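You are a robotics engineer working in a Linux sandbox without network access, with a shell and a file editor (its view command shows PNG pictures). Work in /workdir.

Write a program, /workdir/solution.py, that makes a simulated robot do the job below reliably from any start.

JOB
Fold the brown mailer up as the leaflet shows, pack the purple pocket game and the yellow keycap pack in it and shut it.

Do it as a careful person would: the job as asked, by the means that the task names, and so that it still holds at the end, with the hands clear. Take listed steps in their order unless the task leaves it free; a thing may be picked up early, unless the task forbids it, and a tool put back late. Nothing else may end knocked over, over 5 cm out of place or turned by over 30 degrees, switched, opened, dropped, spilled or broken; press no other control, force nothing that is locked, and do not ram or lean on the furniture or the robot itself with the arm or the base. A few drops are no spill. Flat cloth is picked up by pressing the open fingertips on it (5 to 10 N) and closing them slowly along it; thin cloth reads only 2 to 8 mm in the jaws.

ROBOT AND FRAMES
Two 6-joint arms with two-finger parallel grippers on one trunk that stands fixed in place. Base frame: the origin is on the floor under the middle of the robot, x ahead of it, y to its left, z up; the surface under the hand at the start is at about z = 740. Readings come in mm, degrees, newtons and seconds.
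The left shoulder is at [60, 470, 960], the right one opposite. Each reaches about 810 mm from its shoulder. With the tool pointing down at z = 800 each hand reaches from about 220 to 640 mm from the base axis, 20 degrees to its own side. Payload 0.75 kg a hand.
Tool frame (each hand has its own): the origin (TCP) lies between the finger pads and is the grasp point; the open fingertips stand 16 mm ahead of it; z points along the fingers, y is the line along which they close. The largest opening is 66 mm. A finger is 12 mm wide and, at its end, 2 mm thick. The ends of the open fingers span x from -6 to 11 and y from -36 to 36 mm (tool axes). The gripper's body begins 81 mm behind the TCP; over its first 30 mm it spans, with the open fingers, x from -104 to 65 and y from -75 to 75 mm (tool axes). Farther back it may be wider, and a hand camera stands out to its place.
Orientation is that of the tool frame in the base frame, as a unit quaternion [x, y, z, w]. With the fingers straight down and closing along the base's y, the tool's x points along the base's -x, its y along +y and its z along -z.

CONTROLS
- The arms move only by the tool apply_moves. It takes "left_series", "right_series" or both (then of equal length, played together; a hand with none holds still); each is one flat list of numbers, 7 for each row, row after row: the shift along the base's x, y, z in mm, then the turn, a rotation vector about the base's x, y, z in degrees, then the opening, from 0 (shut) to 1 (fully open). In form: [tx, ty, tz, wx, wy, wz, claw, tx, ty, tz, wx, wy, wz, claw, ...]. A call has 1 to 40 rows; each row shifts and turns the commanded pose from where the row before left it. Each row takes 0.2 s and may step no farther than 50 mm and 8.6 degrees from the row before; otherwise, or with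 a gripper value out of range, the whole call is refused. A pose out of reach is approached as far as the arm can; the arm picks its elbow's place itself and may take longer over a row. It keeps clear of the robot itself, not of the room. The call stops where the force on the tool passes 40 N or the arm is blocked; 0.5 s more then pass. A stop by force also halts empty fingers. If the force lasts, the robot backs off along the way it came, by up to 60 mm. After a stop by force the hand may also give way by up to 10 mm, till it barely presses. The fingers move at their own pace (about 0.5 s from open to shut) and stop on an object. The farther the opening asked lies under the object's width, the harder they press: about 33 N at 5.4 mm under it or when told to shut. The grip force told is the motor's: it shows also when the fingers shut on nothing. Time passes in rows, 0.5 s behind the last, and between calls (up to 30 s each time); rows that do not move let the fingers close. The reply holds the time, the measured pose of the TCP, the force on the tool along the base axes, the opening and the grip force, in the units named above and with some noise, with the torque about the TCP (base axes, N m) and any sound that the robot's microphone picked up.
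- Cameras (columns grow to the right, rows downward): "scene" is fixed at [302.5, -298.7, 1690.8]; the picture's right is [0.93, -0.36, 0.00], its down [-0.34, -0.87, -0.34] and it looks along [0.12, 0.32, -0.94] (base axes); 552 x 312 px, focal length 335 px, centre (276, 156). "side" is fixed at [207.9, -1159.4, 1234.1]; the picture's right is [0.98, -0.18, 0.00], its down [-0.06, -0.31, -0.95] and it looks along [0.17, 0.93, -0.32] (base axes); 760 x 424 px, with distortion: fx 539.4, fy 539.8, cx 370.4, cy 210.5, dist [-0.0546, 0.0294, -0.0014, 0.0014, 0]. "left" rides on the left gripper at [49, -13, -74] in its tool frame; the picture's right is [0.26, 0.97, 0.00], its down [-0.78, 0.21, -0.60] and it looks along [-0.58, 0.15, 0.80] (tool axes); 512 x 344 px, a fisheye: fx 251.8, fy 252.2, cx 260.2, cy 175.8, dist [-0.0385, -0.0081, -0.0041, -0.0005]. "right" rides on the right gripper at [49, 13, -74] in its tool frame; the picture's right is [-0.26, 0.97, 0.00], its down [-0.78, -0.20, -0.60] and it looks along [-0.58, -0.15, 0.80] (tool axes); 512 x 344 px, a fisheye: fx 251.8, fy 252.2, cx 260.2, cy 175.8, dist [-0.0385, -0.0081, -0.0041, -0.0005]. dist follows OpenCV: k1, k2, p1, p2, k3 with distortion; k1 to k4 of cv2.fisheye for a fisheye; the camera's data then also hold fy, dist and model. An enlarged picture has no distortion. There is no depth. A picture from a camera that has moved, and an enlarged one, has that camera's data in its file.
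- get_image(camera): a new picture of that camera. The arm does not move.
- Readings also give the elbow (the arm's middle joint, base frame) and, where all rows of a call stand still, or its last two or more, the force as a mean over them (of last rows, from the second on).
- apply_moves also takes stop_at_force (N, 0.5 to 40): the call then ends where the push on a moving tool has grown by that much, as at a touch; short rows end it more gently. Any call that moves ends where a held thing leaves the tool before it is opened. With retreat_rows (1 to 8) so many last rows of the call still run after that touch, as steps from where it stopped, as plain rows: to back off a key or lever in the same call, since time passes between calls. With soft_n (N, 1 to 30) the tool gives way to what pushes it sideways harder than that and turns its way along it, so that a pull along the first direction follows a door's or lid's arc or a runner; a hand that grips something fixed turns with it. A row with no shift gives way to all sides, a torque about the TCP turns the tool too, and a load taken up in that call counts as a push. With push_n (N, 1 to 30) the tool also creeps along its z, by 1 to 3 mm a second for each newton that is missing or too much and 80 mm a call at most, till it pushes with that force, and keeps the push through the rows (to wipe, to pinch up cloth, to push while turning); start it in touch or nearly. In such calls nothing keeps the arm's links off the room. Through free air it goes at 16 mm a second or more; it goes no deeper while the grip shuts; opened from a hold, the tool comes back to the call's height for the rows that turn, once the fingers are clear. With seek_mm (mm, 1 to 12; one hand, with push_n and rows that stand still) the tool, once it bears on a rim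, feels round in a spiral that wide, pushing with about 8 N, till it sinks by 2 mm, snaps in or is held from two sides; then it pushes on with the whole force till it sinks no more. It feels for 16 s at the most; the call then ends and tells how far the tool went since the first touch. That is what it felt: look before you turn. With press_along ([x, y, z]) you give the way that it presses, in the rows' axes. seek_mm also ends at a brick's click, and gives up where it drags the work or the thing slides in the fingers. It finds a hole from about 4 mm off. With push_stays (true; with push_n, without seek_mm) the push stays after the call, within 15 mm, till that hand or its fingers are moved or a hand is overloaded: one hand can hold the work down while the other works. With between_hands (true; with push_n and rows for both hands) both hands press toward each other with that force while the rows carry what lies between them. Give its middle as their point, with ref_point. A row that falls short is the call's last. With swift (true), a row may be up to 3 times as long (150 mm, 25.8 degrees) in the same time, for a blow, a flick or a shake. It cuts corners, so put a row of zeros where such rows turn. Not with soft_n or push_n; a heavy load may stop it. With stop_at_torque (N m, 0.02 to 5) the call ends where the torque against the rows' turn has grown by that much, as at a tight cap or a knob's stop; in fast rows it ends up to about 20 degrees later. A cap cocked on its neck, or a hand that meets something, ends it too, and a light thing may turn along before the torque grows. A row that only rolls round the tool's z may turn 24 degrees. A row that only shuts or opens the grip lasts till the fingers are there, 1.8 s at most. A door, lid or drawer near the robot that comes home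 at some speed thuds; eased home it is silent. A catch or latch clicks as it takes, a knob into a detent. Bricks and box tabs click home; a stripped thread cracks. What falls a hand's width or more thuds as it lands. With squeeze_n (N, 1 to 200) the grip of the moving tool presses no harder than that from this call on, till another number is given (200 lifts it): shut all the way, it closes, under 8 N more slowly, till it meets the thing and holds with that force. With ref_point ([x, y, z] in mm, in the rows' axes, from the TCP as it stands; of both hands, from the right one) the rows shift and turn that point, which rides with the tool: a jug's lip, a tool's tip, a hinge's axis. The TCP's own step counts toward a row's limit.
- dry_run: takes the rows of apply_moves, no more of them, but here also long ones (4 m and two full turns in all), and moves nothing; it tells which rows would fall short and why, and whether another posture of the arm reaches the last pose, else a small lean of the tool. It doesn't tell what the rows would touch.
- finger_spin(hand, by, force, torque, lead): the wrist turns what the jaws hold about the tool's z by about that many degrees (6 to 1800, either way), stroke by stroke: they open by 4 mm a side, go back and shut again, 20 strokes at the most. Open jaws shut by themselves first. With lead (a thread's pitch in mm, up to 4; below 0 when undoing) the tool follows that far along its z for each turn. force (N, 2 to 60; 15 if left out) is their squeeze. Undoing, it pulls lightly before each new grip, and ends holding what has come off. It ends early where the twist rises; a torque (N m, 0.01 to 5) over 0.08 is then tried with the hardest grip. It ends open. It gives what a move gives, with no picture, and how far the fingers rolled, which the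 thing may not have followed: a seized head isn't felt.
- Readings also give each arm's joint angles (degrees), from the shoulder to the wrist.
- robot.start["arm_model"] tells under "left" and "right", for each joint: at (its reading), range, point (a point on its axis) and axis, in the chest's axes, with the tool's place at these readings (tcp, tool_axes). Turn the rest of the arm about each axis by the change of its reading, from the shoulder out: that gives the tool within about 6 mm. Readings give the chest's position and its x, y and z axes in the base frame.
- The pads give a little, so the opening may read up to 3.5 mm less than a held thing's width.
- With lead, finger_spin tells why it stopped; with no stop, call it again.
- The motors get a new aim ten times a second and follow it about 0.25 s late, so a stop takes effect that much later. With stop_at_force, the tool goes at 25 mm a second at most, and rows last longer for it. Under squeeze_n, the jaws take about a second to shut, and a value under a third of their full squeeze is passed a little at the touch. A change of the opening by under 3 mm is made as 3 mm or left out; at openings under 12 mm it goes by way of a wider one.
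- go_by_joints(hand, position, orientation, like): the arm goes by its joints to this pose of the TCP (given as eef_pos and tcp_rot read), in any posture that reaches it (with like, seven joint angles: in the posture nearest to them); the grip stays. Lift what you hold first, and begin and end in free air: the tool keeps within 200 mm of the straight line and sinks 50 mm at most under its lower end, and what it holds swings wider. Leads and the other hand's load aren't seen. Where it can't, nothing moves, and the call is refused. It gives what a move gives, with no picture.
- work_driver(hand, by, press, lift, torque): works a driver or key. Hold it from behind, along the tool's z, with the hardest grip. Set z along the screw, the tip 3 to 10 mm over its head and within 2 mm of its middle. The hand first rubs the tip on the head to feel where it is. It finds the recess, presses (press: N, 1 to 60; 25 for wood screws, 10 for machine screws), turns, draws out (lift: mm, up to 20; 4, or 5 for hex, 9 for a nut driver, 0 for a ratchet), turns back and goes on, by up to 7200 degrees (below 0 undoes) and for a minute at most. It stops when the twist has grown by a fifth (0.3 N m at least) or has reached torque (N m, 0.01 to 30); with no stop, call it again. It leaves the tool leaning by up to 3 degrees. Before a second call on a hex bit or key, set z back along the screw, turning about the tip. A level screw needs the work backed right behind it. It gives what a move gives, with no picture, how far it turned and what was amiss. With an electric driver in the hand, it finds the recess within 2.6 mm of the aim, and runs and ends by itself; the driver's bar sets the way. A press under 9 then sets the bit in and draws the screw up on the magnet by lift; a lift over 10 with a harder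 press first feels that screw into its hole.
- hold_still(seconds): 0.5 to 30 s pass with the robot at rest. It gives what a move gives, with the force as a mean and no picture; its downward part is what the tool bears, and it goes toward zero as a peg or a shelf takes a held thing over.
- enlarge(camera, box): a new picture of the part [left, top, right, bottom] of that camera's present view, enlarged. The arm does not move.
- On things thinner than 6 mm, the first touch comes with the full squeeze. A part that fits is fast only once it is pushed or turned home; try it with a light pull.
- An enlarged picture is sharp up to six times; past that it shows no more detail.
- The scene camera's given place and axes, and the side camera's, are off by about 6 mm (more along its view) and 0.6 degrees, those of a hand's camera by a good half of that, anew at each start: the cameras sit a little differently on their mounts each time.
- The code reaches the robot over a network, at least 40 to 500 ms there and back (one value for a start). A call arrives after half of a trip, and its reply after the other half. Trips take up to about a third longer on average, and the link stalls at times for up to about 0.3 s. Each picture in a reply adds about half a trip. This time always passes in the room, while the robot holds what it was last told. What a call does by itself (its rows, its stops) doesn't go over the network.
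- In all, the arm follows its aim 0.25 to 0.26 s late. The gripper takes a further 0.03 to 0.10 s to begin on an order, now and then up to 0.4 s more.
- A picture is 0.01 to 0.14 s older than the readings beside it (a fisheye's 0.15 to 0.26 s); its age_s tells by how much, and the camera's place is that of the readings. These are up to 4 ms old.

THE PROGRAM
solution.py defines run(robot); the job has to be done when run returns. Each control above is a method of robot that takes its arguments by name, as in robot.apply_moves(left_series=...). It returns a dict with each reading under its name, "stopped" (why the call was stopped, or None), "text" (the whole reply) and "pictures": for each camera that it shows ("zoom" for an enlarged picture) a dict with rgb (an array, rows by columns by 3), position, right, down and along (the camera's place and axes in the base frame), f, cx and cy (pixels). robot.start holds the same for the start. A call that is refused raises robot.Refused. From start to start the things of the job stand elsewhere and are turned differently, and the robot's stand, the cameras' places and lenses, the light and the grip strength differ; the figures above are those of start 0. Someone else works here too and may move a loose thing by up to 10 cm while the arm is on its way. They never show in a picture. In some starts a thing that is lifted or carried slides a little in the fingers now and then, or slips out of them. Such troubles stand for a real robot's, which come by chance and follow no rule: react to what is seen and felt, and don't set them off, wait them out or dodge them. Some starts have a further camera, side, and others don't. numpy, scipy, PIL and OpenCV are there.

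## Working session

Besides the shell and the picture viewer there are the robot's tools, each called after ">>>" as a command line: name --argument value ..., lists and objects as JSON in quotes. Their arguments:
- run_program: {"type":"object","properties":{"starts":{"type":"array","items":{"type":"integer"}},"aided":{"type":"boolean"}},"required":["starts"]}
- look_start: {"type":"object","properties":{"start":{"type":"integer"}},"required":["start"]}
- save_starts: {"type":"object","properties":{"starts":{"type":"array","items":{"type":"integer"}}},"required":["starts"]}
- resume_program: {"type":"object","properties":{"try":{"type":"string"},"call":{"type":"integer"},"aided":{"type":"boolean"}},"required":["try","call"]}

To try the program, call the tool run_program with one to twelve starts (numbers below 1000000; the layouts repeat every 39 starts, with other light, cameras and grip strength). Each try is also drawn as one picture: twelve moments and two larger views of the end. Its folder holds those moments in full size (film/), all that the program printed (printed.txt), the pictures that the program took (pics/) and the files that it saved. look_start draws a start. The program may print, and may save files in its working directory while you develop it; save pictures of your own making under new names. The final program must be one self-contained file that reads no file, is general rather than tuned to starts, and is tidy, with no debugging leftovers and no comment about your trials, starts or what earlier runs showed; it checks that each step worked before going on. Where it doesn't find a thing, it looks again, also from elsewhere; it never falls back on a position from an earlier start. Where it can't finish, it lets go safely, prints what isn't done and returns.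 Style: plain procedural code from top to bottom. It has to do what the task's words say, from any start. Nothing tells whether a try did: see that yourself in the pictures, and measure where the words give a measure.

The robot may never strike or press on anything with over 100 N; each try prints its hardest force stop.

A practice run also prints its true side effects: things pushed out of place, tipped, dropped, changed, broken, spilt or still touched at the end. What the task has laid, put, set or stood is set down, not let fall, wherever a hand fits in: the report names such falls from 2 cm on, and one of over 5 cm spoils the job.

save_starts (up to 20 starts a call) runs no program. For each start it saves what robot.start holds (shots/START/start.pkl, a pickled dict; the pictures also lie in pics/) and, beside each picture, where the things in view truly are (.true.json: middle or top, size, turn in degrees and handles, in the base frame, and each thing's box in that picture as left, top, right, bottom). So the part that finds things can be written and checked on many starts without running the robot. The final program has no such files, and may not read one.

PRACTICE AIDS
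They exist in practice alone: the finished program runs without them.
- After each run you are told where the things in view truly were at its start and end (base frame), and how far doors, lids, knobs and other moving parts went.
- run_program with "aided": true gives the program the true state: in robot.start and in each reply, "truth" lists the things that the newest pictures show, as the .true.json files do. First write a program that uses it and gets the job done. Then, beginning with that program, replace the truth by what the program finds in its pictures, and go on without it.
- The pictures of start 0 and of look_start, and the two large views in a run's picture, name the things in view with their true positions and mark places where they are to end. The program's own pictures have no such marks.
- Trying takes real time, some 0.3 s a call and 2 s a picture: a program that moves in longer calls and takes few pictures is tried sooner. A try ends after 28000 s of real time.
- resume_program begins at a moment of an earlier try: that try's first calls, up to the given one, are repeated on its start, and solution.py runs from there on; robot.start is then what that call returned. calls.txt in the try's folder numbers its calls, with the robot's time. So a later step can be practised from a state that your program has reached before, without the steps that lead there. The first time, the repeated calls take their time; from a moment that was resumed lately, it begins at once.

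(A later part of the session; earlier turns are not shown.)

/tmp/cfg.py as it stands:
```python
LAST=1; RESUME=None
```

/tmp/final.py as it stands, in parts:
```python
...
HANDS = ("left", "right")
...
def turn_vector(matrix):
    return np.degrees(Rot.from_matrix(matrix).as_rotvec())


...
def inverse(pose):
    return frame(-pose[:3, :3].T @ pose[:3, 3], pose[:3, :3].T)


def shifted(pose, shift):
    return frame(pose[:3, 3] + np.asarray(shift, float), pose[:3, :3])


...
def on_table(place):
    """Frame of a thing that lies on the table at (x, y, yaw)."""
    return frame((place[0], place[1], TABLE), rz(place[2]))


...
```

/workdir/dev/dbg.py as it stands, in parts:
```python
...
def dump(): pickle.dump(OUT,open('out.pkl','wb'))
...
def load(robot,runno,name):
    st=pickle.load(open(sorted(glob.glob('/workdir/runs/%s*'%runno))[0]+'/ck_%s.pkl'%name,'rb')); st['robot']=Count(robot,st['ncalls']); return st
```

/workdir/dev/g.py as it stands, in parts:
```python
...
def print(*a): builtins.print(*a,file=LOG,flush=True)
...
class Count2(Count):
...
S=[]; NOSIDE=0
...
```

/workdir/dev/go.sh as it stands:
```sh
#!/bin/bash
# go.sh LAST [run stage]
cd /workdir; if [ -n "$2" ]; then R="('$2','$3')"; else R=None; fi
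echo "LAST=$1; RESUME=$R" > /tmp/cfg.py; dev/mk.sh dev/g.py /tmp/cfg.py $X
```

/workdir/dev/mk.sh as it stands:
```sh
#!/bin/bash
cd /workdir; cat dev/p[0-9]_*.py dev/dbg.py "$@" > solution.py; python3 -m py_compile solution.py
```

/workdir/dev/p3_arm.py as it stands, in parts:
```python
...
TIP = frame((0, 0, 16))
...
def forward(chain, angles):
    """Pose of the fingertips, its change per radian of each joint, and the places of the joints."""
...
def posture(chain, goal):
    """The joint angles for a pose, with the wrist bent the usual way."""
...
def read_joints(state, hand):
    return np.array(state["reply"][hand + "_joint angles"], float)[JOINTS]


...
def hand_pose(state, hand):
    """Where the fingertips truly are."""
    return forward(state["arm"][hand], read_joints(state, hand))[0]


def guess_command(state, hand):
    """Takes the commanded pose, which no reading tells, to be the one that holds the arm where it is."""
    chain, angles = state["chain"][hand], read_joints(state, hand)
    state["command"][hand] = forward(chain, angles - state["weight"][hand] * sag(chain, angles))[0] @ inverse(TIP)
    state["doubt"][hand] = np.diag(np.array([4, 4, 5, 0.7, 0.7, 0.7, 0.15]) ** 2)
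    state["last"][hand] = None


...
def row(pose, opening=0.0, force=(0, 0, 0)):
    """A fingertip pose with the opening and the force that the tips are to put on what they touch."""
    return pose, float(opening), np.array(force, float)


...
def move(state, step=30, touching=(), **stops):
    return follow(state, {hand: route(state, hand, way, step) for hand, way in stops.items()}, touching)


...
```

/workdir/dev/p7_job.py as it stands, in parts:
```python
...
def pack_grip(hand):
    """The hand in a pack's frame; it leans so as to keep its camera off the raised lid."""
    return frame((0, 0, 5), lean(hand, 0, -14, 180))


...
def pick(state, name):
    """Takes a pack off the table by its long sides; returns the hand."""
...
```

>>> run_program --starts '[2417,3880]' --aided true

```text
start 2417: the program ran to its end; ended at 136 s after 73 calls; force stops 0; side effects: none; picture: runs/093_start2417/film.png
truly, at the start (base frame, mm): brown mailer middle [298.0, -70.0, 741.0], turned -121.0 degrees; purple pocket game middle [279.0, 311.0, 748.0], turned 155.0 degrees; brown mailer inside top [302.0, -73.0, 743.0], turned -121.0 degrees; yellow keycap pack middle [304.0, -342.0, 748.0], turned -166.0 degrees; brown mailer right lid wing middle [389.0, -233.0, 741.0], turned to 0.0 degrees (shut 90.0, open 0.0); brown mailer right back ear middle [314.0, -200.0, 741.0], turned to 0.0 degrees (shut 90.0, open 0.0); brown mailer lid middle [436.0, -153.0, 741.0], turned to -0.0 degrees (shut 90.0, open 0.0); brown mailer back wall middle [368.0, -112.0, 741.0], turned to -0.0 degrees (shut 90.0, open 0.0); brown mailer tuck flap middle [501.0, -192.0, 741.0], turned to -0.0 degrees (shut 90.0, open 0.0); brown mailer right outer wall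 middle [241.0, -166.0, 741.0], turned to -0.0 degrees (shut 90.0, open 0.0); brown mailer right wall top middle [224.0, -194.0, 741.0], turned to 0.0 degrees (shut 90.0, open 0.0); brown mailer right inner wall middle [208.0, -221.0, 741.0], turned to 0.0 degrees (shut 90.0, open 0.0); brown mailer left lid wing middle [484.0, -74.0, 741.0], turned to 0.0 degrees (shut 90.0, open 0.0); brown mailer left back ear middle [420.0, -23.0, 741.0], turned to 0.0 degrees (shut 90.0, open 0.0); brown mailer left inner wall middle [389.0, 80.0, 741.0], turned to 0.0 degrees (shut 90.0, open 0.0); brown mailer left wall top middle [373.0, 53.0, 741.0], turned to 0.0 degrees (shut 90.0, open 0.0)
truly, at the end (base frame, mm): brown mailer middle [270.0, -63.0, 742.0], turned -101.0 degrees; purple pocket game middle [377.0, 423.0, 748.0], turned 90.0 degrees; brown mailer inside top [274.0, -64.0, 743.0], turned -101.0 degrees; yellow keycap pack middle [380.0, -425.0, 748.0], turned -90.0 degrees; brown mailer right back ear middle [329.0, -179.0, 741.0], turned to -0.0 degrees (shut 90.0, open 0.0); brown mailer right inner wall middle [237.0, -235.0, 742.0], turned to -0.0 degrees (shut 90.0, open 0.0); brown mailer right lid wing middle [410.0, -185.0, 742.0], turned to 0.1 degrees (shut 90.0, open 0.0); brown mailer right wall top middle [243.0, -204.0, 742.0], turned to -0.0 degrees (shut 90.0, open 0.0); brown mailer right outer wall middle [249.0, -173.0, 742.0], turned to 0.1 degrees (shut 90.0, open 0.0); brown mailer left inner wall middle [304.0, 109.0, 742.0], turned to 0.0 degrees (shut 90.0, open 0.0); brown mailer back wall middle [350.0, -79.0, 742.0], turned to 0.0 degrees (shut 90.0, open 0.0); brown mailer left wall top middle [298.0, 78.0, 741.0], turned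 to 0.0 degrees (shut 90.0, open 0.0); brown mailer lid middle [428.0, -94.0, 742.0], turned to 0.0 degrees (shut 90.0, open 0.0); brown mailer right front ear middle [172.0, -149.0, 742.0], turned to 0.2 degrees (shut 90.0, open 0.0); brown mailer left outer wall middle [292.0, 47.0, 741.0], turned to -0.0 degrees (shut 90.0, open 0.0); brown mailer tuck flap middle [502.0, -109.0, 742.0], turned to -0.0 degrees (shut 90.0, open 0.0)
truly, parts that move: brown mailer right lid wing turns from 90 (shut) to 0 (open) degrees: 0 at the start, 0 to 0.1 on the way, 0.1 at the end; brown mailer right back ear turns from 90 (shut) to 0 (open) degrees: 0 at the start, -0.2 to 0 on the way, -0 at the end; brown mailer lid turns from 90 (shut) to 0 (open) degrees: -0 at the start, -0 to -0 on the way, 0 at the end; brown mailer back wall turns from 90 (shut) to 0 (open) degrees: -0 at the start, -0 to -0 on the way, 0 at the end; brown mailer tuck flap turns from 90 (shut) to 0 (open) degrees: -0 at the start, -0 to -0 on the way, -0 at the end; brown mailer right outer wall turns from 90 (shut) to 0 (open) degrees: -0 at the start, -0 to 0.1 on the way, 0.1 at the end; brown mailer right wall top turns from 90 (shut) to 0 (open) degrees: 0 at the start, 0 to 0 on the way, -0 at the end; brown mailer right inner wall turns from 90 (shut) to 0 (open) degrees: 0 at the start, 0 to 0 on the way, -0 at the end
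DONE retries {} ['scene', 'right', 'left', 'side'] right

start 3880: the program ran to its end; ended at 116 s after 54 calls; force stops 0; side effects: none; picture: runs/093_start3880/film.png
truly, at the start (base frame, mm): brown mailer middle [241.0, -157.0, 741.0], turned -102.0 degrees; purple pocket game middle [337.0, 144.0, 748.0], turned 171.0 degrees; brown mailer inside top [245.0, -158.0, 743.0], turned -102.0 degrees; yellow keycap pack middle [312.0, -432.0, 748.0], turned 98.0 degrees; brown mailer left wall top middle [269.0, -16.0, 741.0], turned to 0.0 degrees (shut 90.0, open 0.0); brown mailer left outer wall middle [263.0, -48.0, 741.0], turned to -0.0 degrees (shut 90.0, open 0.0); brown mailer left inner wall middle [276.0, 14.0, 741.0], turned to 0.0 degrees (shut 90.0, open 0.0); brown mailer left back ear middle [339.0, -73.0, 741.0], turned to 0.0 degrees (shut 90.0, open 0.0); brown mailer left front ear middle [183.0, -41.0, 741.0], turned to -0.0 degrees (shut 90.0, open 0.0); brown mailer left lid wing middle [417.0, -99.0, 741.0], turned to 0.0 degrees (shut 90.0, open 0.0); brown mailer back wall middle [320.0, -174.0, 741.0], turned to -0.0 degrees (shut 90.0, open 0.0); brown mailer front wall middle [162.0, -141.0, 741.0], turned to 0.0 degrees (shut 90.0, open 0.0); brown mailer lid middle [398.0, -189.0, 741.0], turned to -0.0 degrees (shut 90.0, open 0.0); brown mailer right inner wall middle [206.0, -329.0, 741.0], turned to 0.0 degrees (shut 90.0, open 0.0); brown mailer right back ear middle [298.0, -274.0, 741.0], turned to 0.0 degrees (shut 90.0, open 0.0); brown mailer right outer wall middle [218.0, -267.0, 741.0], turned to -0.0 degrees (shut 90.0, open 0.0)
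truly, at the end (base frame, mm): brown mailer middle [292.0, -64.0, 742.0], turned -97.0 degrees; purple pocket game middle [416.0, 427.0, 748.0], turned 90.0 degrees; brown mailer inside top [296.0, -65.0, 743.0], turned -97.0 degrees; yellow keycap pack middle [312.0, -432.0, 748.0], turned 98.0 degrees; brown mailer right inner wall middle [271.0, -238.0, 742.0], turned to -0.0 degrees (shut 90.0, open 0.0); brown mailer right wall top middle [275.0, -207.0, 742.0], turned to -0.0 degrees (shut 90.0, open 0.0); brown mailer right back ear middle [359.0, -176.0, 742.0], turned to 0.0 degrees (shut 90.0, open 0.0); brown mailer right outer wall middle [279.0, -176.0, 742.0], turned to 0.1 degrees (shut 90.0, open 0.0); brown mailer right lid wing middle [441.0, -176.0, 742.0], turned to 0.1 degrees (shut 90.0, open 0.0); brown mailer left inner wall middle [313.0, 109.0, 742.0], turned to -0.0 degrees (shut 90.0, open 0.0); brown mailer right front ear middle [201.0, -157.0, 742.0], turned to 0.0 degrees (shut 90.0, open 0.0); brown mailer left wall top middle [310.0, 78.0, 741.0], turned to 0.0 degrees (shut 90.0, open 0.0); brown mailer back wall middle [373.0, -74.0, 742.0], turned to 0.0 degrees (shut 90.0, open 0.0); brown mailer lid middle [451.0, -84.0, 742.0], turned to 0.0 degrees (shut 90.0, open 0.0); brown mailer left outer wall middle [306.0, 47.0, 742.0], turned to -0.0 degrees (shut 90.0, open 0.0); brown mailer front wall middle [212.0, -55.0, 742.0], turned to -0.0 degrees (shut 90.0, open 0.0)
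truly, parts that move: brown mailer left wall top turns from 90 (shut) to 0 (open) degrees: 0 at the start, 0 to 0 on the way, 0 at the end; brown mailer left outer wall turns from 90 (shut) to 0 (open) degrees: -0 at the start, -0 to -0 on the way, -0 at the end; brown mailer left inner wall turns from 90 (shut) to 0 (open) degrees: 0 at the start, 0 to 0 on the way, -0 at the end; brown mailer left back ear turns from 90 (shut) to 0 (open) degrees: 0 at the start, 0 to 0 on the way, 0 at the end; brown mailer left front ear turns from 90 (shut) to 0 (open) degrees: -0 at the start, -0 to -0 on the way, -0 at the end; brown mailer left lid wing turns from 90 (shut) to 0 (open) degrees: 0 at the start, 0 to 0 on the way, 0 at the end; brown mailer back wall turns from 90 (shut) to 0 (open) degrees: -0 at the start, -0 to 0.1 on the way, 0 at the end; brown mailer front wall turns from 90 (shut) to 0 (open) degrees: 0 at the start, 0 to 0 on the way, -0 at the end
DONE retries {} ['scene', 'right', 'left', 'side'] right
```

```bash
cd /workdir/dev; cut -c1-200 ../runs/093_start2417/log.txt; python3 - <<'E'
import pickle,numpy as np
np.set_printoptions(suppress=True,precision=1,linewidth=200)
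o=pickle.load(open('../runs/093_start2417/out.pkl','rb'))
for n,(name,moved,H,txt,tp,stop,heard,pl) in o['trace'].items():
    if 30<=n<=56: P,w,f=H['right']; print(n,name,moved,P[:3,3],P[:3,2].round(2),P[:3,0].round(2),w,f,stop)
E
cd ../runs/092_start2417; python3 - <<'E'
import cv2,numpy as np,glob,json
fs=sorted(glob.glob('pics/*_right.png'))[-5:]; print(fs)
ims=[cv2.imread(f) for f in fs]; ims.append(np.zeros_like(ims[0]))
cv2.imwrite('/workdir/dev/m.png',np.vstack([np.hstack(ims[:3]),np.hstack(ims[3:6])]))
for f in fs: print(json.load(open(f[:-3]+'json')).get('position'))
E
```

```text
  pack poc True [281.3 310.7  65.1] 0.96 718 true ([279.0, 311.0, 748.0], 65.0)
  pack key True [ 305.7 -340.5  103.8] 0.93 754 true ([304.0, -342.0, 748.0], 104.0)
  pack poc True [280.9 310.2  65.2] 0.73 180 true ([279.0, 311.0, 748.0], 65.0)
  pack key True [ 303.8 -340.2  103.9] 0.91 193 true ([304.0, -342.0, 748.0], 104.0)
CK 0 43 t 95.2
edge 150.0 room [np.float64(510.0), np.float64(530.0)]
  L1 [300 -70 -31] h574 d[ 1.8 -0.  -0.1] t0 
  L2 [301 -69 -31] h594 d[1.2 0.2 0. ] t0 
slide r [266. -65.  -8.]
  L3 [288 -58 -18] h580 d[ 1.  -0.  -0.1] t0 
slide r [259. -70.  -5.]
  L4 [280 -58 -15] h580 d[2.  0.8 0.2] t0 
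slide r [259. -70.  -5.]
  L5 [272 -62 -11] h581 d[ 1.2  0.7 -0. ] t0 
CK 1 73 t 136.2
30 apply_moves ['left'] [ 337.1 -259.   911. ] [ 0.   0.3 -1. ] [-0.2 -0.9 -0.2] 66.0 [0.3, -1.1, -0.1] None
31 apply_moves ['left'] [ 337.1 -259.   911. ] [ 0.   0.3 -1. ] [-0.2 -0.9 -0.2] 66.0 [0.1, 1.1, -0.6] None
32 apply_moves ['left'] [ 336.6 -259.3  910.5] [ 0.   0.3 -1. ] [-0.2 -0.9 -0.2] 66.0 [0.8, 0.2, -0.5] None
33 apply_moves ['right'] [ 306.5 -340.1  804.5] [ 0.1 -0.2 -1. ] [ 0.2 -0.9  0.2] 66.0 [0.1, -0.7, -1.3] None
37 apply_moves ['right'] [ 304.7 -341.6  745.2] [ 0.1 -0.2 -1. ] [ 0.2 -0.9  0.2] 66.0 [3.2, 0.9, -0.2] None
38 apply_moves ['right'] [ 303.8 -340.6  744.9] [ 0.1 -0.2 -1. ] [ 0.2 -0.9  0.2] 42.6 [2.2, 3.4, -0.2] None
39 apply_moves ['right'] [ 304.2 -339.7  761.1] [ 0.1 -0.2 -1. ] [ 0.2 -0.9  0.2] 42.6 [2.4, 2.9, -2.0] None
40 apply_moves ['right'] [ 378.6 -425.7  760.3] [ 0.2  0.  -1. ] [1.  0.  0.2] 42.6 [0.7, 1.7, -2.1] None
41 apply_moves ['right'] [ 380.4 -424.6  744.7] [ 0.2  0.  -1. ] [1.  0.  0.2] 42.6 [-2.3, -0.6, 3.4] None
42 apply_moves ['right'] [ 382.4 -424.7  823.9] [ 0.2  0.  -1. ] [ 1.  -0.   0.2] 53.7 [-0.2, -0.8, -0.3] None
43 apply_moves ['right'] [ 335.7 -260.3  909.7] [ 0.   0.3 -1. ] [-0.3 -0.9 -0.2] 65.7 [0.9, 0.1, -0.2] None
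44 apply_moves ['right'] [ 318.8 -193.9  771.2] [ 0.2  0.4 -0.9] [-0.5 -0.8 -0.4] 33.6 [0.9, 0.5, -0.5] None
48 apply_moves ['right'] [ 320.4 -194.6  744.8] [ 0.2  0.4 -0.9] [-0.5 -0.8 -0.4] 33.6 [0.1, 1.5, 14.6] None
52 apply_moves ['right'] [ 335.2 -172.5  745.5] [ 0.1  0.4 -0.9] [-0.1 -0.9 -0.4] 33.9 [-0.7, -3.1, 18.2] None
56 apply_moves ['right'] [ 331.7 -168.6  745.5] [ 0.1  0.4 -0.9] [-0.1 -0.9 -0.4] 33.3 [0.1, 2.1, 17.2] None
['pics/042_right.png', 'pics/052_right.png', 'pics/057_right.png', 'pics/066_right.png', 'pics/076_right.png']
[299.2, -370.6, 905.6]
[295.6, -371.1, 906.1]
[235.9, -410.9, 905.1]
[229.2, -417.2, 919.6]
[226.1, -419.7, 944.2]
```

View /workdir/dev/m.png

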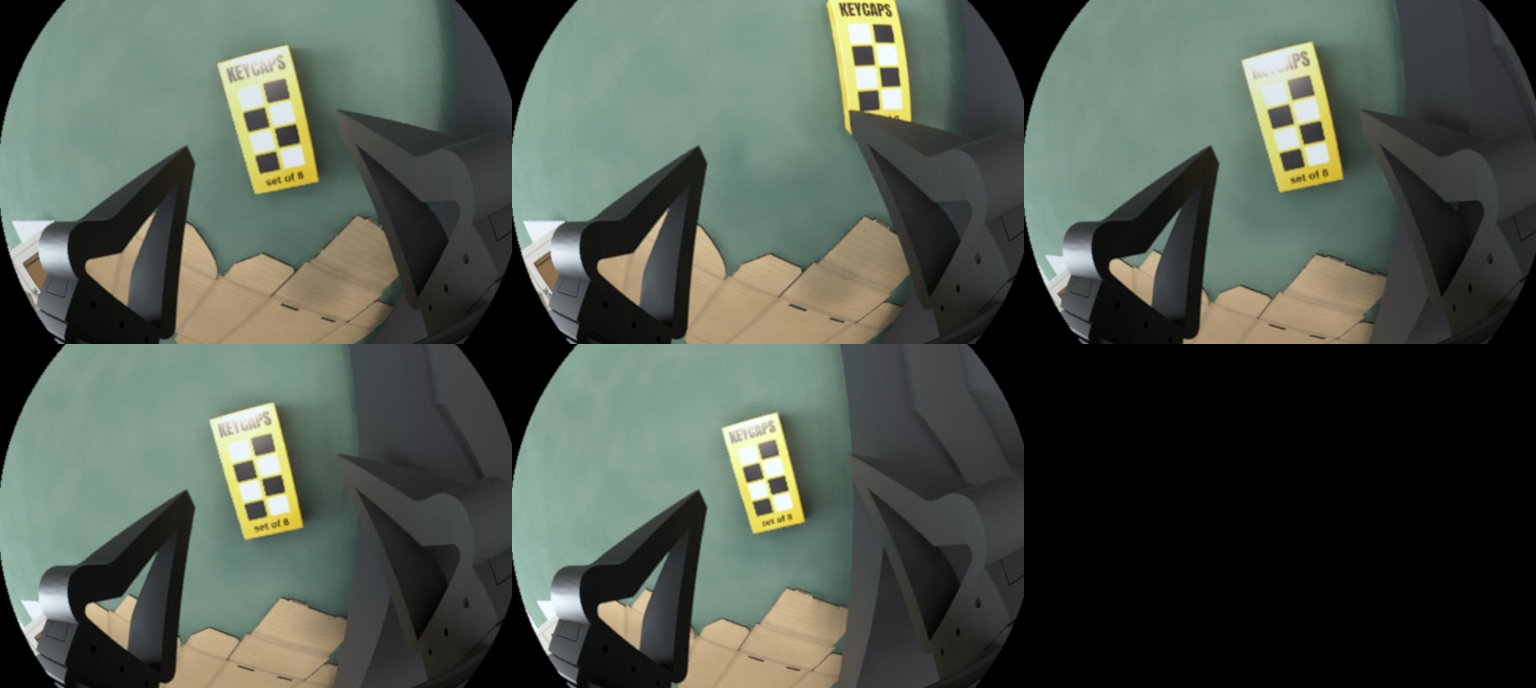

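```bash
cd /workdir/dev; cat > /tmp/x.py <<'E'

def run(robot):
    st=load(robot,'093_start2417','0'); st['robot']=Count2(robot,44); st['reply']=robot.start; S.append(st)
    for h in HANDS: guess_command(st,h)
    st['packs']['keycap pack']=np.array([304,-340,104.])
    global play
    _play=play
    def play(state,paths,touching,options):
        r=_play(state,paths,touching,options)
        for h in paths: print('play',state['robot'].n,h,'want',paths[h][-1][0][:3,3],'got',hand_pose(state,h)[:3,3],read_joints(state,h),'wantq',posture(state['arm'][h],paths[h][-1][0]),state['reply'][h+'_force'],state['reply'][h+'_width'],'|',state['reply']['text'][:300] if np.linalg.norm((paths[h][-1][0]-hand_pose(state,h))[:3,3])>6 else '')
        return r
    try: print(st['chain']['right']['range']); print(pick(st,'keycap pack'))
    except Exception: print(traceback.format_exc()[-500:])
    dump()
E
X=/tmp/x.py ./go.sh 1
```

```text
(no output)
```

>>> resume_program --try "092_start2417" --call 44 --aided true

```text
start 2417: the program ran to its end; ended at 137 s after 36 calls; force stops 0; side effects: none; picture: runs/094_start2417/film.png
truly, at the start (base frame, mm): brown mailer middle [298.0, -70.0, 741.0], turned -121.0 degrees; purple pocket game middle [279.0, 311.0, 748.0], turned 155.0 degrees; brown mailer inside top [302.0, -73.0, 743.0], turned -121.0 degrees; yellow keycap pack middle [304.0, -342.0, 748.0], turned -166.0 degrees; brown mailer right lid wing middle [389.0, -233.0, 741.0], turned to 0.0 degrees (shut 90.0, open 0.0); brown mailer right back ear middle [314.0, -200.0, 741.0], turned to 0.0 degrees (shut 90.0, open 0.0); brown mailer lid middle [436.0, -153.0, 741.0], turned to -0.0 degrees (shut 90.0, open 0.0); brown mailer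 back wall middle [368.0, -112.0, 741.0], turned to -0.0 degrees (shut 90.0, open 0.0); brown mailer tuck flap middle [501.0, -192.0, 741.0], turned to -0.0 degrees (shut 90.0, open 0.0); brown mailer right outer wall middle [241.0, -166.0, 741.0], turned to -0.0 degrees (shut 90.0, open 0.0); brown mailer right wall top middle [224.0, -194.0, 741.0], turned to 0.0 degrees (shut 90.0, open 0.0); brown mailer right inner wall middle [208.0, -221.0, 741.0], turned to 0.0 degrees (shut 90.0, open 0.0); brown mailer left lid wing middle [484.0, -74.0, 741.0], turned to 0.0 degrees (shut 90.0, open 0.0); brown mailer left back ear middle [420.0, -23.0, 741.0], turned to 0.0 degrees (shut 90.0, open 0.0); brown mailer left inner wall middle [389.0, 80.0, 741.0], turned to 0.0 degrees (shut 90.0, open 0.0); brown mailer left wall top middle [373.0, 53.0, 741.0], turned to 0.0 degrees (shut 90.0, open 0.0)
truly, at the end (base frame, mm): brown mailer middle [298.0, -70.0, 741.0], turned -121.0 degrees; purple pocket game middle [376.0, 424.0, 748.0], turned 90.0 degrees; brown mailer inside top [302.0, -73.0, 743.0], turned -121.0 degrees; yellow keycap pack middle [242.0, -385.0, 748.0], turned -171.0 degrees; brown mailer left inner wall middle [389.0, 80.0, 741.0], turned to 0.0 degrees (shut 90.0, open 0.0); brown mailer left front ear middle [283.0, 59.0, 741.0], turned to -0.0 degrees (shut 90.0, open 0.0); brown mailer left wall top middle [373.0, 53.0, 741.0], turned to 0.0 degrees (shut 90.0, open 0.0); brown mailer left outer wall middle [356.0, 26.0, 741.0], turned to -0.0 degrees (shut 90.0, open 0.0); brown mailer right inner wall middle [208.0, -221.0, 741.0], turned to 0.0 degrees (shut 90.0, open 0.0); brown mailer right wall top middle [224.0, -194.0, 741.0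], turned to 0.0 degrees (shut 90.0, open 0.0); brown mailer right back ear middle [314.0, -200.0, 741.0], turned to 0.0 degrees (shut 90.0, open 0.0); brown mailer left back ear middle [420.0, -23.0, 741.0], turned to 0.0 degrees (shut 90.0, open 0.0); brown mailer right outer wall middle [241.0, -166.0, 741.0], turned to -0.0 degrees (shut 90.0, open 0.0); brown mailer front wall middle [229.0, -29.0, 741.0], turned to 0.0 degrees (shut 90.0, open 0.0); brown mailer right lid wing middle [389.0, -233.0, 741.0], turned to 0.0 degrees (shut 90.0, open 0.0); brown mailer right front ear middle [177.0, -118.0, 741.0], turned to -0.0 degrees (shut 90.0, open 0.0)
truly, parts that move: brown mailer right lid wing turns from 90 (shut) to 0 (open) degrees: 0 at the start, 0 to 0 on the way, 0 at the end; brown mailer right back ear turns from 90 (shut) to 0 (open) degrees: 0 at the start, 0 to 0 on the way, 0 at the end; brown mailer lid turns from 90 (shut) to 0 (open) degrees: -0 at the start, -0 to -0 on the way, -0 at the end; brown mailer back wall turns from 90 (shut) to 0 (open) degrees: -0 at the start, -0 to -0 on the way, -0 at the end; brown mailer tuck flap turns from 90 (shut) to 0 (open) degrees: -0 at the start, -0 to -0 on the way, -0 at the end; brown mailer right outer wall turns from 90 (shut) to 0 (open) degrees: -0 at the start, -0 to -0 on the way, -0 at the end; brown mailer right wall top turns from 90 (shut) to 0 (open) degrees: 0 at the start, 0 to 0 on the way, 0 at the end; brown mailer right inner wall turns from 90 (shut) to 0 (open) degrees: 0 at the start, 0 to 0 on the way, 0 at the end
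```

```bash
cd /workdir/runs; cut -c1-560 094*/log.txt
```

```text
[[-175.  175.]
 [-104.   70.]
 [   2.  178.]
 [-175.  175.]
 [-105.  126.]
 [-175.  175.]]
play 45 right want [ 304. -340.  805.] got [ 309.2 -338.2  804.6] [ 37.5   9.5 130.9 -18.3  47.3 -52. ] wantq [ 37.8   8.7 132.  -18.3  47.1 -51.7] [-1.0, -2.1, -1.0] 66.0 | 
  pack key True [ 242.9 -382.7   98.4] 0.92 159 true ([242.0, -385.0, 748.0], 99.0)
play 49 right want [ 242.9 -382.7  805. ] got [ 240.2 -381.8  806.2] [ 38.8  -1.7 146.6 -18.2  44.4 -44.4] wantq [ 38.1  -1.3 146.4 -18.3  44.  -45. ] [0.3, 0.0, -0.8] 66.0 | 
  pack key True [ 242.1 -383.2   98.2] 0.94 145 true ([242.0, -385.0, 748.0], 99.0)
play 53 right want [ 242.1 -383.2  745. ] got [ 239.7 -385.4  779.7] [ 38.    4.1 148.  -20.9  37.6 -41.3] wantq [ 38.1  13.1 147.9 -26.5  29.3 -34.7] [0.9, 0.7, 4.5] 66.0 | clock: 97.0
left_eef_pos: [335.4, 262.1, 924.7]
left_tcp_rot: [0.588, 0.794, -0.128, 0.086]
left_force: [0.8, -0.8, -1.0]
left_wrist_torque: [0.01, 0.07, 0.02]
left_width: 66.0
left_grasp_force: 0.1
left_joint angles: [27.9, -1.3, 0.0, 120.5, 19.7, 54.7, -55.8]
left_elbow: [107.0, 445.1, 1260.9]
rig
play 54 right want [ 242.1 -383.2  745. ] got [ 238.5 -387.1  777.4] [ 37.9   4.7 148.1 -21.1  37.4 -41.3] wantq [ 38.1  13.1 147.9 -26.5  29.3 -34.7] [2.2, 2.0, -2.7] 0.0 | clock: 99.0
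left_eef_pos: [335.4, 262.1, 924.8]
left_tcp_rot: [0.588, 0.794, -0.128, 0.086]
left_force: [1.1, -1.6, -1.2]
left_wrist_torque: [0.02, 0.05, 0.02]
left_width: 66.0
left_grasp_force: 0.0
left_joint angles: [27.9, -1.3, 0.0, 120.5, 19.7, 54.7, -55.8]
left_elbow: [107.0, 445.1, 1260.9]
rig
play 55 right want [ 242.1 -383.2  761. ] got [ 238.3 -388.1  795.3] [ 37.6   0.3 147.7 -19.   41.8 -44. ] wantq [ 38.1   9.  147.8 -23.6  33.1 -38.1] [3.3, 1.0, -0.9] 0.0 | clock: 100.8
left_eef_pos: [335.6, 262.3, 925.0]
left_tcp_rot: [0.588, 0.794, -0.128, 0.086]
left_force: [1.8, -1.8, -0.5]
left_wrist_torque: [0.04, 0.06, -0.01]
left_width: 66.0
left_grasp_force: 0.0
left_joint angles: [27.9, -1.3, 0.0, 120.5, 19.7, 54.7, -55.8]
left_elbow: [106.1, 445.0, 1261.0]
r
play 56 right want [ 236.6 -371.   913.2] got [ 233.  -375.5  946.9] [ 40.7 -21.5 131.9 -12.   79.5 -52.9] wantq [ 41.2 -17.9 135.9 -12.7  71.5 -50.4] [2.2, 2.9, -0.3] 14.1 | clock: 103.8
left_eef_pos: [335.7, 262.3, 925.1]
left_tcp_rot: [0.588, 0.794, -0.128, 0.086]
left_force: [1.1, -1.5, -0.1]
left_wrist_torque: [-0.02, 0.0, 0.02]
left_width: 66.0
left_grasp_force: 0.0
left_joint angles: [27.8, -1.4, 0.0, 120.5, 19.7, 54.7, -55.8]
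left_elbow: [105.9, 446.1, 1260.9]
ri
play 57 right want [ 242.1 -383.2  805. ] got [ 235.1 -391.2  837.5] [ 37.5  -8.8 145.6 -15.8  53.2 -48.8] wantq [ 38.1  -1.4 146.5 -18.3  44.  -44.7] [-1.7, -0.3, -0.8] 66.0 | clock: 106.0
left_eef_pos: [335.7, 262.3, 925.2]
left_tcp_rot: [0.588, 0.794, -0.128, 0.087]
left_force: [1.0, 0.3, -0.1]
left_wrist_torque: [-0.03, 0.01, 0.02]
left_width: 66.0
left_grasp_force: 0.1
left_joint angles: [27.8, -1.4, 0.0, 120.5, 19.7, 54.7, -55.8]
left_elbow: [105.9, 446.1, 1260.9]
ri
  pack key True [ 242.7 -384.    98.7] 0.95 159 true ([242.0, -385.0, 748.0], 99.0)
play 61 right want [ 242.7 -384.   745. ] got [ 237.5 -392.8  787.9] [ 36.8   1.9 148.3 -20.   40.1 -44.3] wantq [ 37.9  13.  148.  -26.8  29.2 -35.1] [0.0, 1.7, 4.8] 66.0 | clock: 108.4
left_eef_pos: [335.7, 262.3, 925.3]
left_tcp_rot: [0.588, 0.794, -0.128, 0.087]
left_force: [0.7, -0.2, -0.8]
left_wrist_torque: [-0.02, 0.03, -0.02]
left_width: 66.0
left_grasp_force: 0.0
left_joint angles: [27.8, -1.4, 0.0, 120.5, 19.7, 54.7, -55.8]
left_elbow: [105.9, 446.1, 1260.9]

play 62 right want [ 242.7 -384.   745. ] got [ 237.2 -393.2  787.2] [ 36.7   2.  148.4 -20.   39.9 -44.2] wantq [ 37.9  13.  148.  -26.8  29.2 -35.1] [-0.6, 0.8, 2.6] 21.9 | clock: 109.7
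left_eef_pos: [335.7, 262.3, 925.4]
left_tcp_rot: [0.588, 0.794, -0.128, 0.088]
left_force: [2.8, -1.3, -0.6]
left_wrist_torque: [0.04, 0.03, -0.01]
left_width: 66.0
left_grasp_force: 0.1
left_joint angles: [27.8, -1.4, 0.0, 120.5, 19.7, 54.7, -55.8]
left_elbow: [105.9, 446.1, 1260.9]
r
play 63 right want [ 242.7 -384.   761. ] got [ 234.9 -394.4  801.2] [ 36.8  -1.3 148.  -18.4  43.9 -45.9] wantq [ 37.9   8.9 147.9 -23.9  32.9 -38.5] [1.6, 0.3, 0.4] 0.0 | clock: 111.7
left_eef_pos: [335.7, 262.3, 925.4]
left_tcp_rot: [0.588, 0.794, -0.128, 0.088]
left_force: [1.3, -0.7, -1.1]
left_wrist_torque: [-0.03, 0.05, 0.02]
left_width: 66.0
left_grasp_force: 0.1
left_joint angles: [27.8, -1.4, 0.0, 120.5, 19.7, 54.7, -55.8]
left_elbow: [105.9, 446.1, 1260.9]
r
play 64 right want [ 234.2 -376.6  918.8] got [ 225.3 -386.4  959.2] [ 39.7 -23.3 131.1 -11.9  84.  -54.7] wantq [ 40.5 -18.7 135.5 -12.6  73.5 -51.8] [1.8, 0.7, -0.5] 14.1 | clock: 114.7
left_eef_pos: [335.6, 262.3, 925.5]
left_tcp_rot: [0.588, 0.794, -0.128, 0.088]
left_force: [2.0, -0.4, -0.5]
left_wrist_torque: [-0.02, 0.0, 0.0]
left_width: 66.0
left_grasp_force: 0.0
left_joint angles: [27.8, -1.4, 0.0, 120.5, 19.7, 54.7, -55.8]
left_elbow: [105.9, 446.1, 1260.9]
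rig
play 65 right want [ 242.7 -384.   805. ] got [ 232.3 -398.3  845.2] [ 36.4 -10.6 145.5 -15.4  55.9 -51. ] wantq [ 37.9  -1.5 146.6 -18.5  43.8 -45.3] [1.0, -1.3, -0.7] 66.0 | clock: 116.9
left_eef_pos: [335.6, 262.3, 925.5]
left_tcp_rot: [0.588, 0.794, -0.128, 0.088]
left_force: [-0.1, -0.1, -1.1]
left_wrist_torque: [0.01, 0.06, 0.04]
left_width: 66.0
left_grasp_force: 0.0
left_joint angles: [27.8, -1.5, 0.0, 120.5, 19.7, 54.7, -55.8]
left_elbow: [105.9, 446.1, 1260.9]
r
  pack key True [ 242.8 -384.1   98.6] 0.95 160 true ([242.0, -385.0, 748.0], 99.0)
play 69 right want [ 242.8 -384.1  745. ] got [ 232.4 -397.9  796.2] [ 36.6  -0.5 148.8 -19.1  42.7 -46.2] wantq [ 37.9  13.  148.  -26.8  29.2 -35.1] [-0.8, 0.5, 4.2] 66.0 | clock: 119.5
left_eef_pos: [335.6, 262.3, 925.6]
left_tcp_rot: [0.588, 0.794, -0.128, 0.088]
left_force: [0.5, -0.5, 0.2]
left_wrist_torque: [0.0, 0.0, 0.05]
left_width: 66.0
left_grasp_force: 0.0
left_joint angles: [27.8, -1.5, 0.0, 120.5, 19.7, 54.7, -55.8]
left_elbow: [105.9, 446.1, 1260.9]
right
play 70 right want [ 242.8 -384.1  745. ] got [ 231.8 -398.9  794.9] [ 36.4  -0.2 148.9 -19.1  42.5 -45.8] wantq [ 37.9  13.  148.  -26.8  29.2 -35.1] [-0.4, -0.3, 3.6] 26.1 | clock: 120.8
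left_eef_pos: [335.6, 262.3, 925.7]
left_tcp_rot: [0.588, 0.794, -0.128, 0.088]
left_force: [1.2, 0.0, -0.5]
left_wrist_torque: [-0.01, 0.02, -0.01]
left_width: 66.0
left_grasp_force: 0.1
left_joint angles: [27.8, -1.5, 0.0, 120.5, 19.7, 54.7, -55.8]
left_elbow: [105.9, 446.1, 1260.9]
r
play 71 right want [ 242.8 -384.1  761. ] got [ 229.7 -399.8  809.7] [ 36.6  -3.4 148.1 -17.6  47.1 -47.6] wantq [ 37.9   8.9 147.9 -23.8  32.9 -38.5] [0.2, 0.4, -0.9] 0.0 | clock: 122.6
left_eef_pos: [335.6, 262.3, 925.7]
left_tcp_rot: [0.588, 0.794, -0.128, 0.088]
left_force: [0.5, -1.1, -0.5]
left_wrist_torque: [0.02, -0.01, -0.01]
left_width: 66.0
left_grasp_force: 0.1
left_joint angles: [27.8, -1.5, 0.0, 120.5, 19.7, 54.7, -55.8]
left_elbow: [105.9, 446.1, 1260.9]

play 72 right want [ 230.2 -380.8  927.1] got [ 217.7 -395.8  975.2] [ 39.1 -24.7 129.4 -12.   89.4 -56.9] wantq [ 40.4 -19.6 134.7 -12.5  76.5 -52.9] [1.6, 0.6, 0.6] 14.1 | clock: 125.8
left_eef_pos: [335.6, 262.3, 925.8]
left_tcp_rot: [0.587, 0.794, -0.128, 0.088]
left_force: [0.7, -1.0, -0.5]
left_wrist_torque: [-0.04, 0.01, 0.05]
left_width: 66.0
left_grasp_force: 0.1
left_joint angles: [27.8, -1.5, 0.0, 120.5, 19.7, 54.7, -55.8]
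left_elbow: [105.9, 446.1, 1260.9]
r
play 73 right want [ 242.8 -384.1  805. ] got [ 228.8 -402.7  853.6] [ 36.2 -12.3 145.2 -15.2  58.8 -52. ] wantq [ 37.9  -1.4 146.6 -18.5  43.9 -45.3] [-2.3, -1.8, 0.2] 65.7 | clock: 128.1
left_eef_pos: [335.7, 262.3, 925.9]
left_tcp_rot: [0.587, 0.794, -0.128, 0.089]
left_force: [0.7, -1.5, -0.2]
left_wrist_torque: [-0.01, 0.02, -0.04]
left_width: 66.0
left_grasp_force: 0.1
left_joint angles: [27.8, -1.5, 0.0, 120.5, 19.7, 54.7, -55.8]
left_elbow: [105.9, 446.1, 1260.9]

  pack key True [ 242.7 -383.9   98.7] 0.94 167 true ([242.0, -385.0, 748.0], 99.0)
play 77 right want [ 242.7 -383.9  745. ] got [ 227.3 -402.2  805.2] [ 36.4  -2.7 148.8 -17.9  46.  -47.5] wantq [ 37.9  13.  148.  -26.8  29.2 -35.1] [0.4, -0.3, 3.7] 65.7 | clock: 130.5
left_eef_pos: [335.7, 262.3, 926.0]
left_tcp_rot: [0.587, 0.794, -0.128, 0.089]
left_force: [1.1, -0.3, -0.4]
left_wrist_torque: [0.06, 0.02, 0.0]
left_width: 66.0
left_grasp_force: 0.1
left_joint angles: [27.8, -1.5, 0.0, 120.5, 19.7, 54.7, -55.8]
left_elbow: [105.9, 446.1, 1260.9]
rig
play 78 right want [ 242.7 -383.9  745. ] got [ 226.9 -402.2  804.1] [ 36.4  -2.5 148.9 -17.9  45.7 -47.5] wantq [ 37.9  13.  148.  -26.8  29.2 -35.1] [-0.3, 0.1, 3.1] 21.3 | clock: 131.8
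left_eef_pos: [335.7, 262.3, 926.0]
left_tcp_rot: [0.587, 0.794, -0.128, 0.089]
left_force: [0.4, -0.4, -1.2]
left_wrist_torque: [0.0, 0.02, 0.03]
left_width: 66.0
left_grasp_force: 0.2
left_joint angles: [27.8, -1.5, 0.0, 120.5, 19.7, 54.7, -55.8]
left_elbow: [105.9, 446.1, 1260.9]
rig
play 79 right want [ 242.7 -383.9  761. ] got [ 226.2 -402.6  818.4] [ 36.6  -5.5 148.  -16.9  49.9 -49.1] wantq [ 37.9   8.9 147.9 -23.8  32.9 -38.5] [-0.6, 0.4, 0.4] 0.0 | clock: 133.7
left_eef_pos: [335.7, 262.3, 926.0]
left_tcp_rot: [0.587, 0.794, -0.128, 0.089]
left_force: [0.3, -0.8, 0.0]
left_wrist_torque: [0.01, 0.0, 0.02]
left_width: 66.0
left_grasp_force: 0.1
left_joint angles: [27.8, -1.5, 0.0, 120.5, 19.7, 54.7, -55.8]
left_elbow: [105.9, 446.1, 1260.9]
righ
play 80 right want [ 227.4 -383.1  935.6] got [ 210.8 -402.6  993. ] [ 39.  -26.1 127.3 -12.2  94.6 -58.7] wantq [ 40.4 -20.6 133.8 -12.3  79.  -53.8] [1.0, 1.8, 0.8] 14.1 | clock: 136.9
left_eef_pos: [335.6, 262.2, 925.9]
left_tcp_rot: [0.587, 0.794, -0.128, 0.089]
left_force: [0.0, 0.2, 0.7]
left_wrist_torque: [0.03, -0.03, 0.05]
left_width: 66.0
left_grasp_force: 0.0
left_joint angles: [27.8, -1.6, 0.0, 120.5, 19.7, 54.7, -55.8]
left_elbow: [105.0, 445.8, 1262.0]
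rig
Traceback (most recent call last):
  File "solution.py", line 1848, in run
    try: print(st['chain']['right']['range']); print(pick(st,'keycap pack'))
                                                     ~~~~^^^^^^^^^^^^^^^^^^
  File "solution.py", line 1473, in pick
    raise Stuck("the " + name + " could not be picked up")
<run_path>.Stuck: the keycap pack could not be picked up
```

```bash
cd /workdir/dev; cat > /tmp/x.py <<'E'

def dry(st,h,poses):
    tools=[st['command'][h]]+[forward(st['chain'][h],posture(st['arm'][h],p))[0]@inverse(TIP) for p in poses]
    rows=[[*(b-a)[:3,3],*turn_vector(b[:3,:3]@a[:3,:3].T),1] for a,b in zip(tools,tools[1:])]
    return st['robot'].r.dry_run(**{h+'_series':np.ravel(rows).tolist()})
def run(robot):
    st=load(robot,'093_start2417','0'); st['robot']=Count2(robot,44); st['reply']=robot.start; S.append(st)
    for h in HANDS: guess_command(st,h)
    h='right'
    g=on_table((242,-383,-82))@pack_grip(h)
    print(g)
    move(st,right=[row(shifted(g,(0,0,130)),66)]); move(st,right=[row(shifted(g,(0,0,60)),66)])
    r=dry(st,h,[shifted(g,(0,0,z)) for z in (50,40,30,20,10,0)]); print({k:v for k,v in r.items()})
    move(st,8,right=[row(g,66)]); print({k:v for k,v in st['reply'].items() if k not in('truth',)})
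E
X=/tmp/x.py ./go.sh 1
```

```text
(no output)
```

>>> resume_program --try "092_start2417" --call 44

```text
start 2417: the program ran to its end; ended at 94 s after 4 calls; force stops 0; side effects: none; picture: runs/095_start2417/film.png
truly, at the start (base frame, mm): brown mailer middle [298.0, -70.0, 741.0], turned -121.0 degrees; purple pocket game middle [279.0, 311.0, 748.0], turned 155.0 degrees; brown mailer inside top [302.0, -73.0, 743.0], turned -121.0 degrees; yellow keycap pack middle [304.0, -342.0, 748.0], turned -166.0 degrees; brown mailer right lid wing middle [389.0, -233.0, 741.0], turned to 0.0 degrees (shut 90.0, open 0.0); brown mailer right back ear middle [314.0, -200.0, 741.0], turned to 0.0 degrees (shut 90.0, open 0.0); brown mailer lid middle [436.0, -153.0, 741.0], turned to -0.0 degrees (shut 90.0, open 0.0); brown mailer back wall middle [368.0, -112.0, 741.0], turned to -0.0 degrees (shut 90.0, open 0.0); brown mailer tuck flap middle [501.0, -192.0, 741.0], turned to -0.0 degrees (shut 90.0, open 0.0); brown mailer right outer wall middle [241.0, -166.0, 741.0], turned to -0.0 degrees (shut 90.0, open 0.0); brown mailer right wall top middle [224.0, -194.0, 741.0], turned to 0.0 degrees (shut 90.0, open 0.0); brown mailer right inner wall middle [208.0, -221.0, 741.0], turned to 0.0 degrees (shut 90.0, open 0.0); brown mailer left lid wing middle [484.0, -74.0, 741.0], turned to 0.0 degrees (shut 90.0, open 0.0); brown mailer left back ear middle [420.0, -23.0, 741.0], turned to 0.0 degrees (shut 90.0, open 0.0); brown mailer left inner wall middle [389.0, 80.0, 741.0], turned to 0.0 degrees (shut 90.0, open 0.0); brown mailer left wall top middle [373.0, 53.0, 741.0], turned to 0.0 degrees (shut 90.0, open 0.0)
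truly, at the end (base frame, mm): brown mailer middle [298.0, -70.0, 741.0], turned -121.0 degrees; purple pocket game middle [376.0, 424.0, 748.0], turned 90.0 degrees; brown mailer inside top [302.0, -73.0, 743.0], turned -121.0 degrees; yellow keycap pack middle [242.0, -385.0, 748.0], turned -171.0 degrees; brown mailer right inner wall middle [208.0, -221.0, 741.0], turned to 0.0 degrees (shut 90.0, open 0.0); brown mailer right wall top middle [224.0, -194.0, 741.0], turned to 0.0 degrees (shut 90.0, open 0.0); brown mailer right back ear middle [314.0, -200.0, 741.0], turned to 0.0 degrees (shut 90.0, open 0.0); brown mailer right lid wing middle [389.0, -233.0, 741.0], turned to 0.0 degrees (shut 90.0, open 0.0); brown mailer right outer wall middle [241.0, -166.0, 741.0], turned to -0.0 degrees (shut 90.0, open 0.0); brown mailer left inner wall middle [389.0, 80.0, 741.0], turned to 0.0 degrees (shut 90.0, open 0.0); brown mailer left front ear middle [283.0, 59.0, 741.0], turned to -0.0 degrees (shut 90.0, open 0.0); brown mailer right front ear middle [177.0, -118.0, 741.0], turned to -0.0 degrees (shut 90.0, open 0.0); brown mailer left wall top middle [373.0, 53.0, 741.0], turned to 0.0 degrees (shut 90.0, open 0.0); brown mailer left outer wall middle [356.0, 26.0, 741.0], turned to -0.0 degrees (shut 90.0, open 0.0); brown mailer back wall middle [368.0, -112.0, 741.0], turned to -0.0 degrees (shut 90.0, open 0.0); brown mailer lid middle [436.0, -153.0, 741.0], turned to -0.0 degrees (shut 90.0, open 0.0)
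truly, parts that move: brown mailer right lid wing turns from 90 (shut) to 0 (open) degrees: 0 at the start, 0 to 0 on the way, 0 at the end; brown mailer right back ear turns from 90 (shut) to 0 (open) degrees: 0 at the start, 0 to 0 on the way, 0 at the end; brown mailer lid turns from 90 (shut) to 0 (open) degrees: -0 at the start, -0 to -0 on the way, -0 at the end; brown mailer back wall turns from 90 (shut) to 0 (open) degrees: -0 at the start, -0 to -0 on the way, -0 at the end; brown mailer tuck flap turns from 90 (shut) to 0 (open) degrees: -0 at the start, -0 to -0 on the way, -0 at the end; brown mailer right outer wall turns from 90 (shut) to 0 (open) degrees: -0 at the start, -0 to -0 on the way, -0 at the end; brown mailer right wall top turns from 90 (shut) to 0 (open) degrees: 0 at the start, 0 to 0 on the way, 0 at the end; brown mailer right inner wall turns from 90 (shut) to 0 (open) degrees: 0 at the start, 0 to 0 on the way, 0 at the end
```

```bash
cd /workdir/runs; cut -c1-2600 095*/log.txt
```

```text
[[   0.1   -1.     0.   242. ]
 [  -1.    -0.1   -0.2 -383. ]
 [   0.2    0.    -1.   745. ]
 [   0.     0.     0.     1. ]]
{'stopped': None, 'text': "right hand would fall short: row 3, 4, 5, 6 (row 3: the arm would meet the robot's body; short by 8.0 mm and 0.0 degrees; no clear posture reaches the last pose from here; it does with the tool turned by [-2.0, 14.0, -4.0] degrees about the base axes)", 'right hand would fall short': "row 3, 4, 5, 6 (row 3: the arm would meet the robot's body; short by 8.0 mm and 0.0 degrees; no clear posture reaches the last pose from here; it does with the tool turned by [-2.0, 14.0, -4.0] degrees about the base axes)", 'pictures': {}}
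{'stopped': None, 'text': "clock: 94.4\nleft_eef_pos: [335.3, 262.0, 924.5]\nleft_tcp_rot: [0.588, 0.794, -0.128, 0.086]\nleft_force: [1.5, -1.2, -0.6]\nleft_wrist_torque: [-0.01, 0.05, -0.01]\nleft_width: 66.0\nleft_grasp_force: 0.1\nleft_joint angles: [27.9, -1.3, 0.0, 120.5, 19.7, 54.7, -55.8]\nleft_elbow: [107.0, 445.1, 1260.9]\nright_eef_pos: [238.8, -384.7, 802.6]\nright_tcp_rot: [0.743, -0.657, 0.095, 0.087]\nright_force: [0.1, 0.1, 3.3]\nright_wrist_torque: [-0.13, 0.12, -0.05]\nright_width: 66.0\nright_grasp_force: 0.1\nright_joint angles: [38.0, 2.6, 0.0, 148.0, -20.0, 39.2, -42.3]\nright_elbow: [118.1, -424.9, 1256.9]\nright hand out of reach, approached as far as the arm can: row 3 (row 3: the arm would meet the robot's body; short by 5.0 mm and 0.0 degrees)\nright joints allow a turn about the tool's z of: [20.0, 0.0]\nchest position: [0.1, -0.1, 960.1]\nchest axes: [[1.0, 0.0, 0.0], [0.0, 1.0, 0.0], [0.0, 0.0, 1.0]]", 'clock': 94.4, 'left_eef_pos': [335.3, 262.0, 924.5], 'left_tcp_rot': [0.588, 0.794, -0.128, 0.086], 'left_force': [1.5, -1.2, -0.6], 'left_wrist_torque': [-0.01, 0.05, -0.01], 'left_width': 66.0, 'left_grasp_force': 0.1, 'left_joint angles': [27.9, -1.3, 0.0, 120.5, 19.7, 54.7, -55.8], 'left_elbow': [107.0, 445.1, 1260.9], 'right_eef_pos': [238.8, -384.7, 802.6], 'right_tcp_rot': [0.743, -0.657, 0.095, 0.087], 'right_force': [0.1, 0.1, 3.3], 'right_wrist_torque': [-0.13, 0.12, -0.05], 'right_width': 66.0, 'right_grasp_force': 0.1, 'right_joint angles': [38.0, 2.6, 0.0, 148.0, -20.0, 39.2, -42.3], 'right_elbow': [118.1, -424.9, 1256.9], 'right hand out of reach, approached as far as the arm can': "row 3 (row 3: the arm would meet the robot's body; short by 5.0 mm and 0.0 degrees)", "right joints allow a turn about the tool's z of": [20.0, 0.0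], 'chest position': [0.1, -0.1, 960.1], 'chest axes': [[1.0, 0.0, 0.0], [0.0, 1.0, 0.0], [0.0, 0.0, 1.0]], 'pictures': {}}
```

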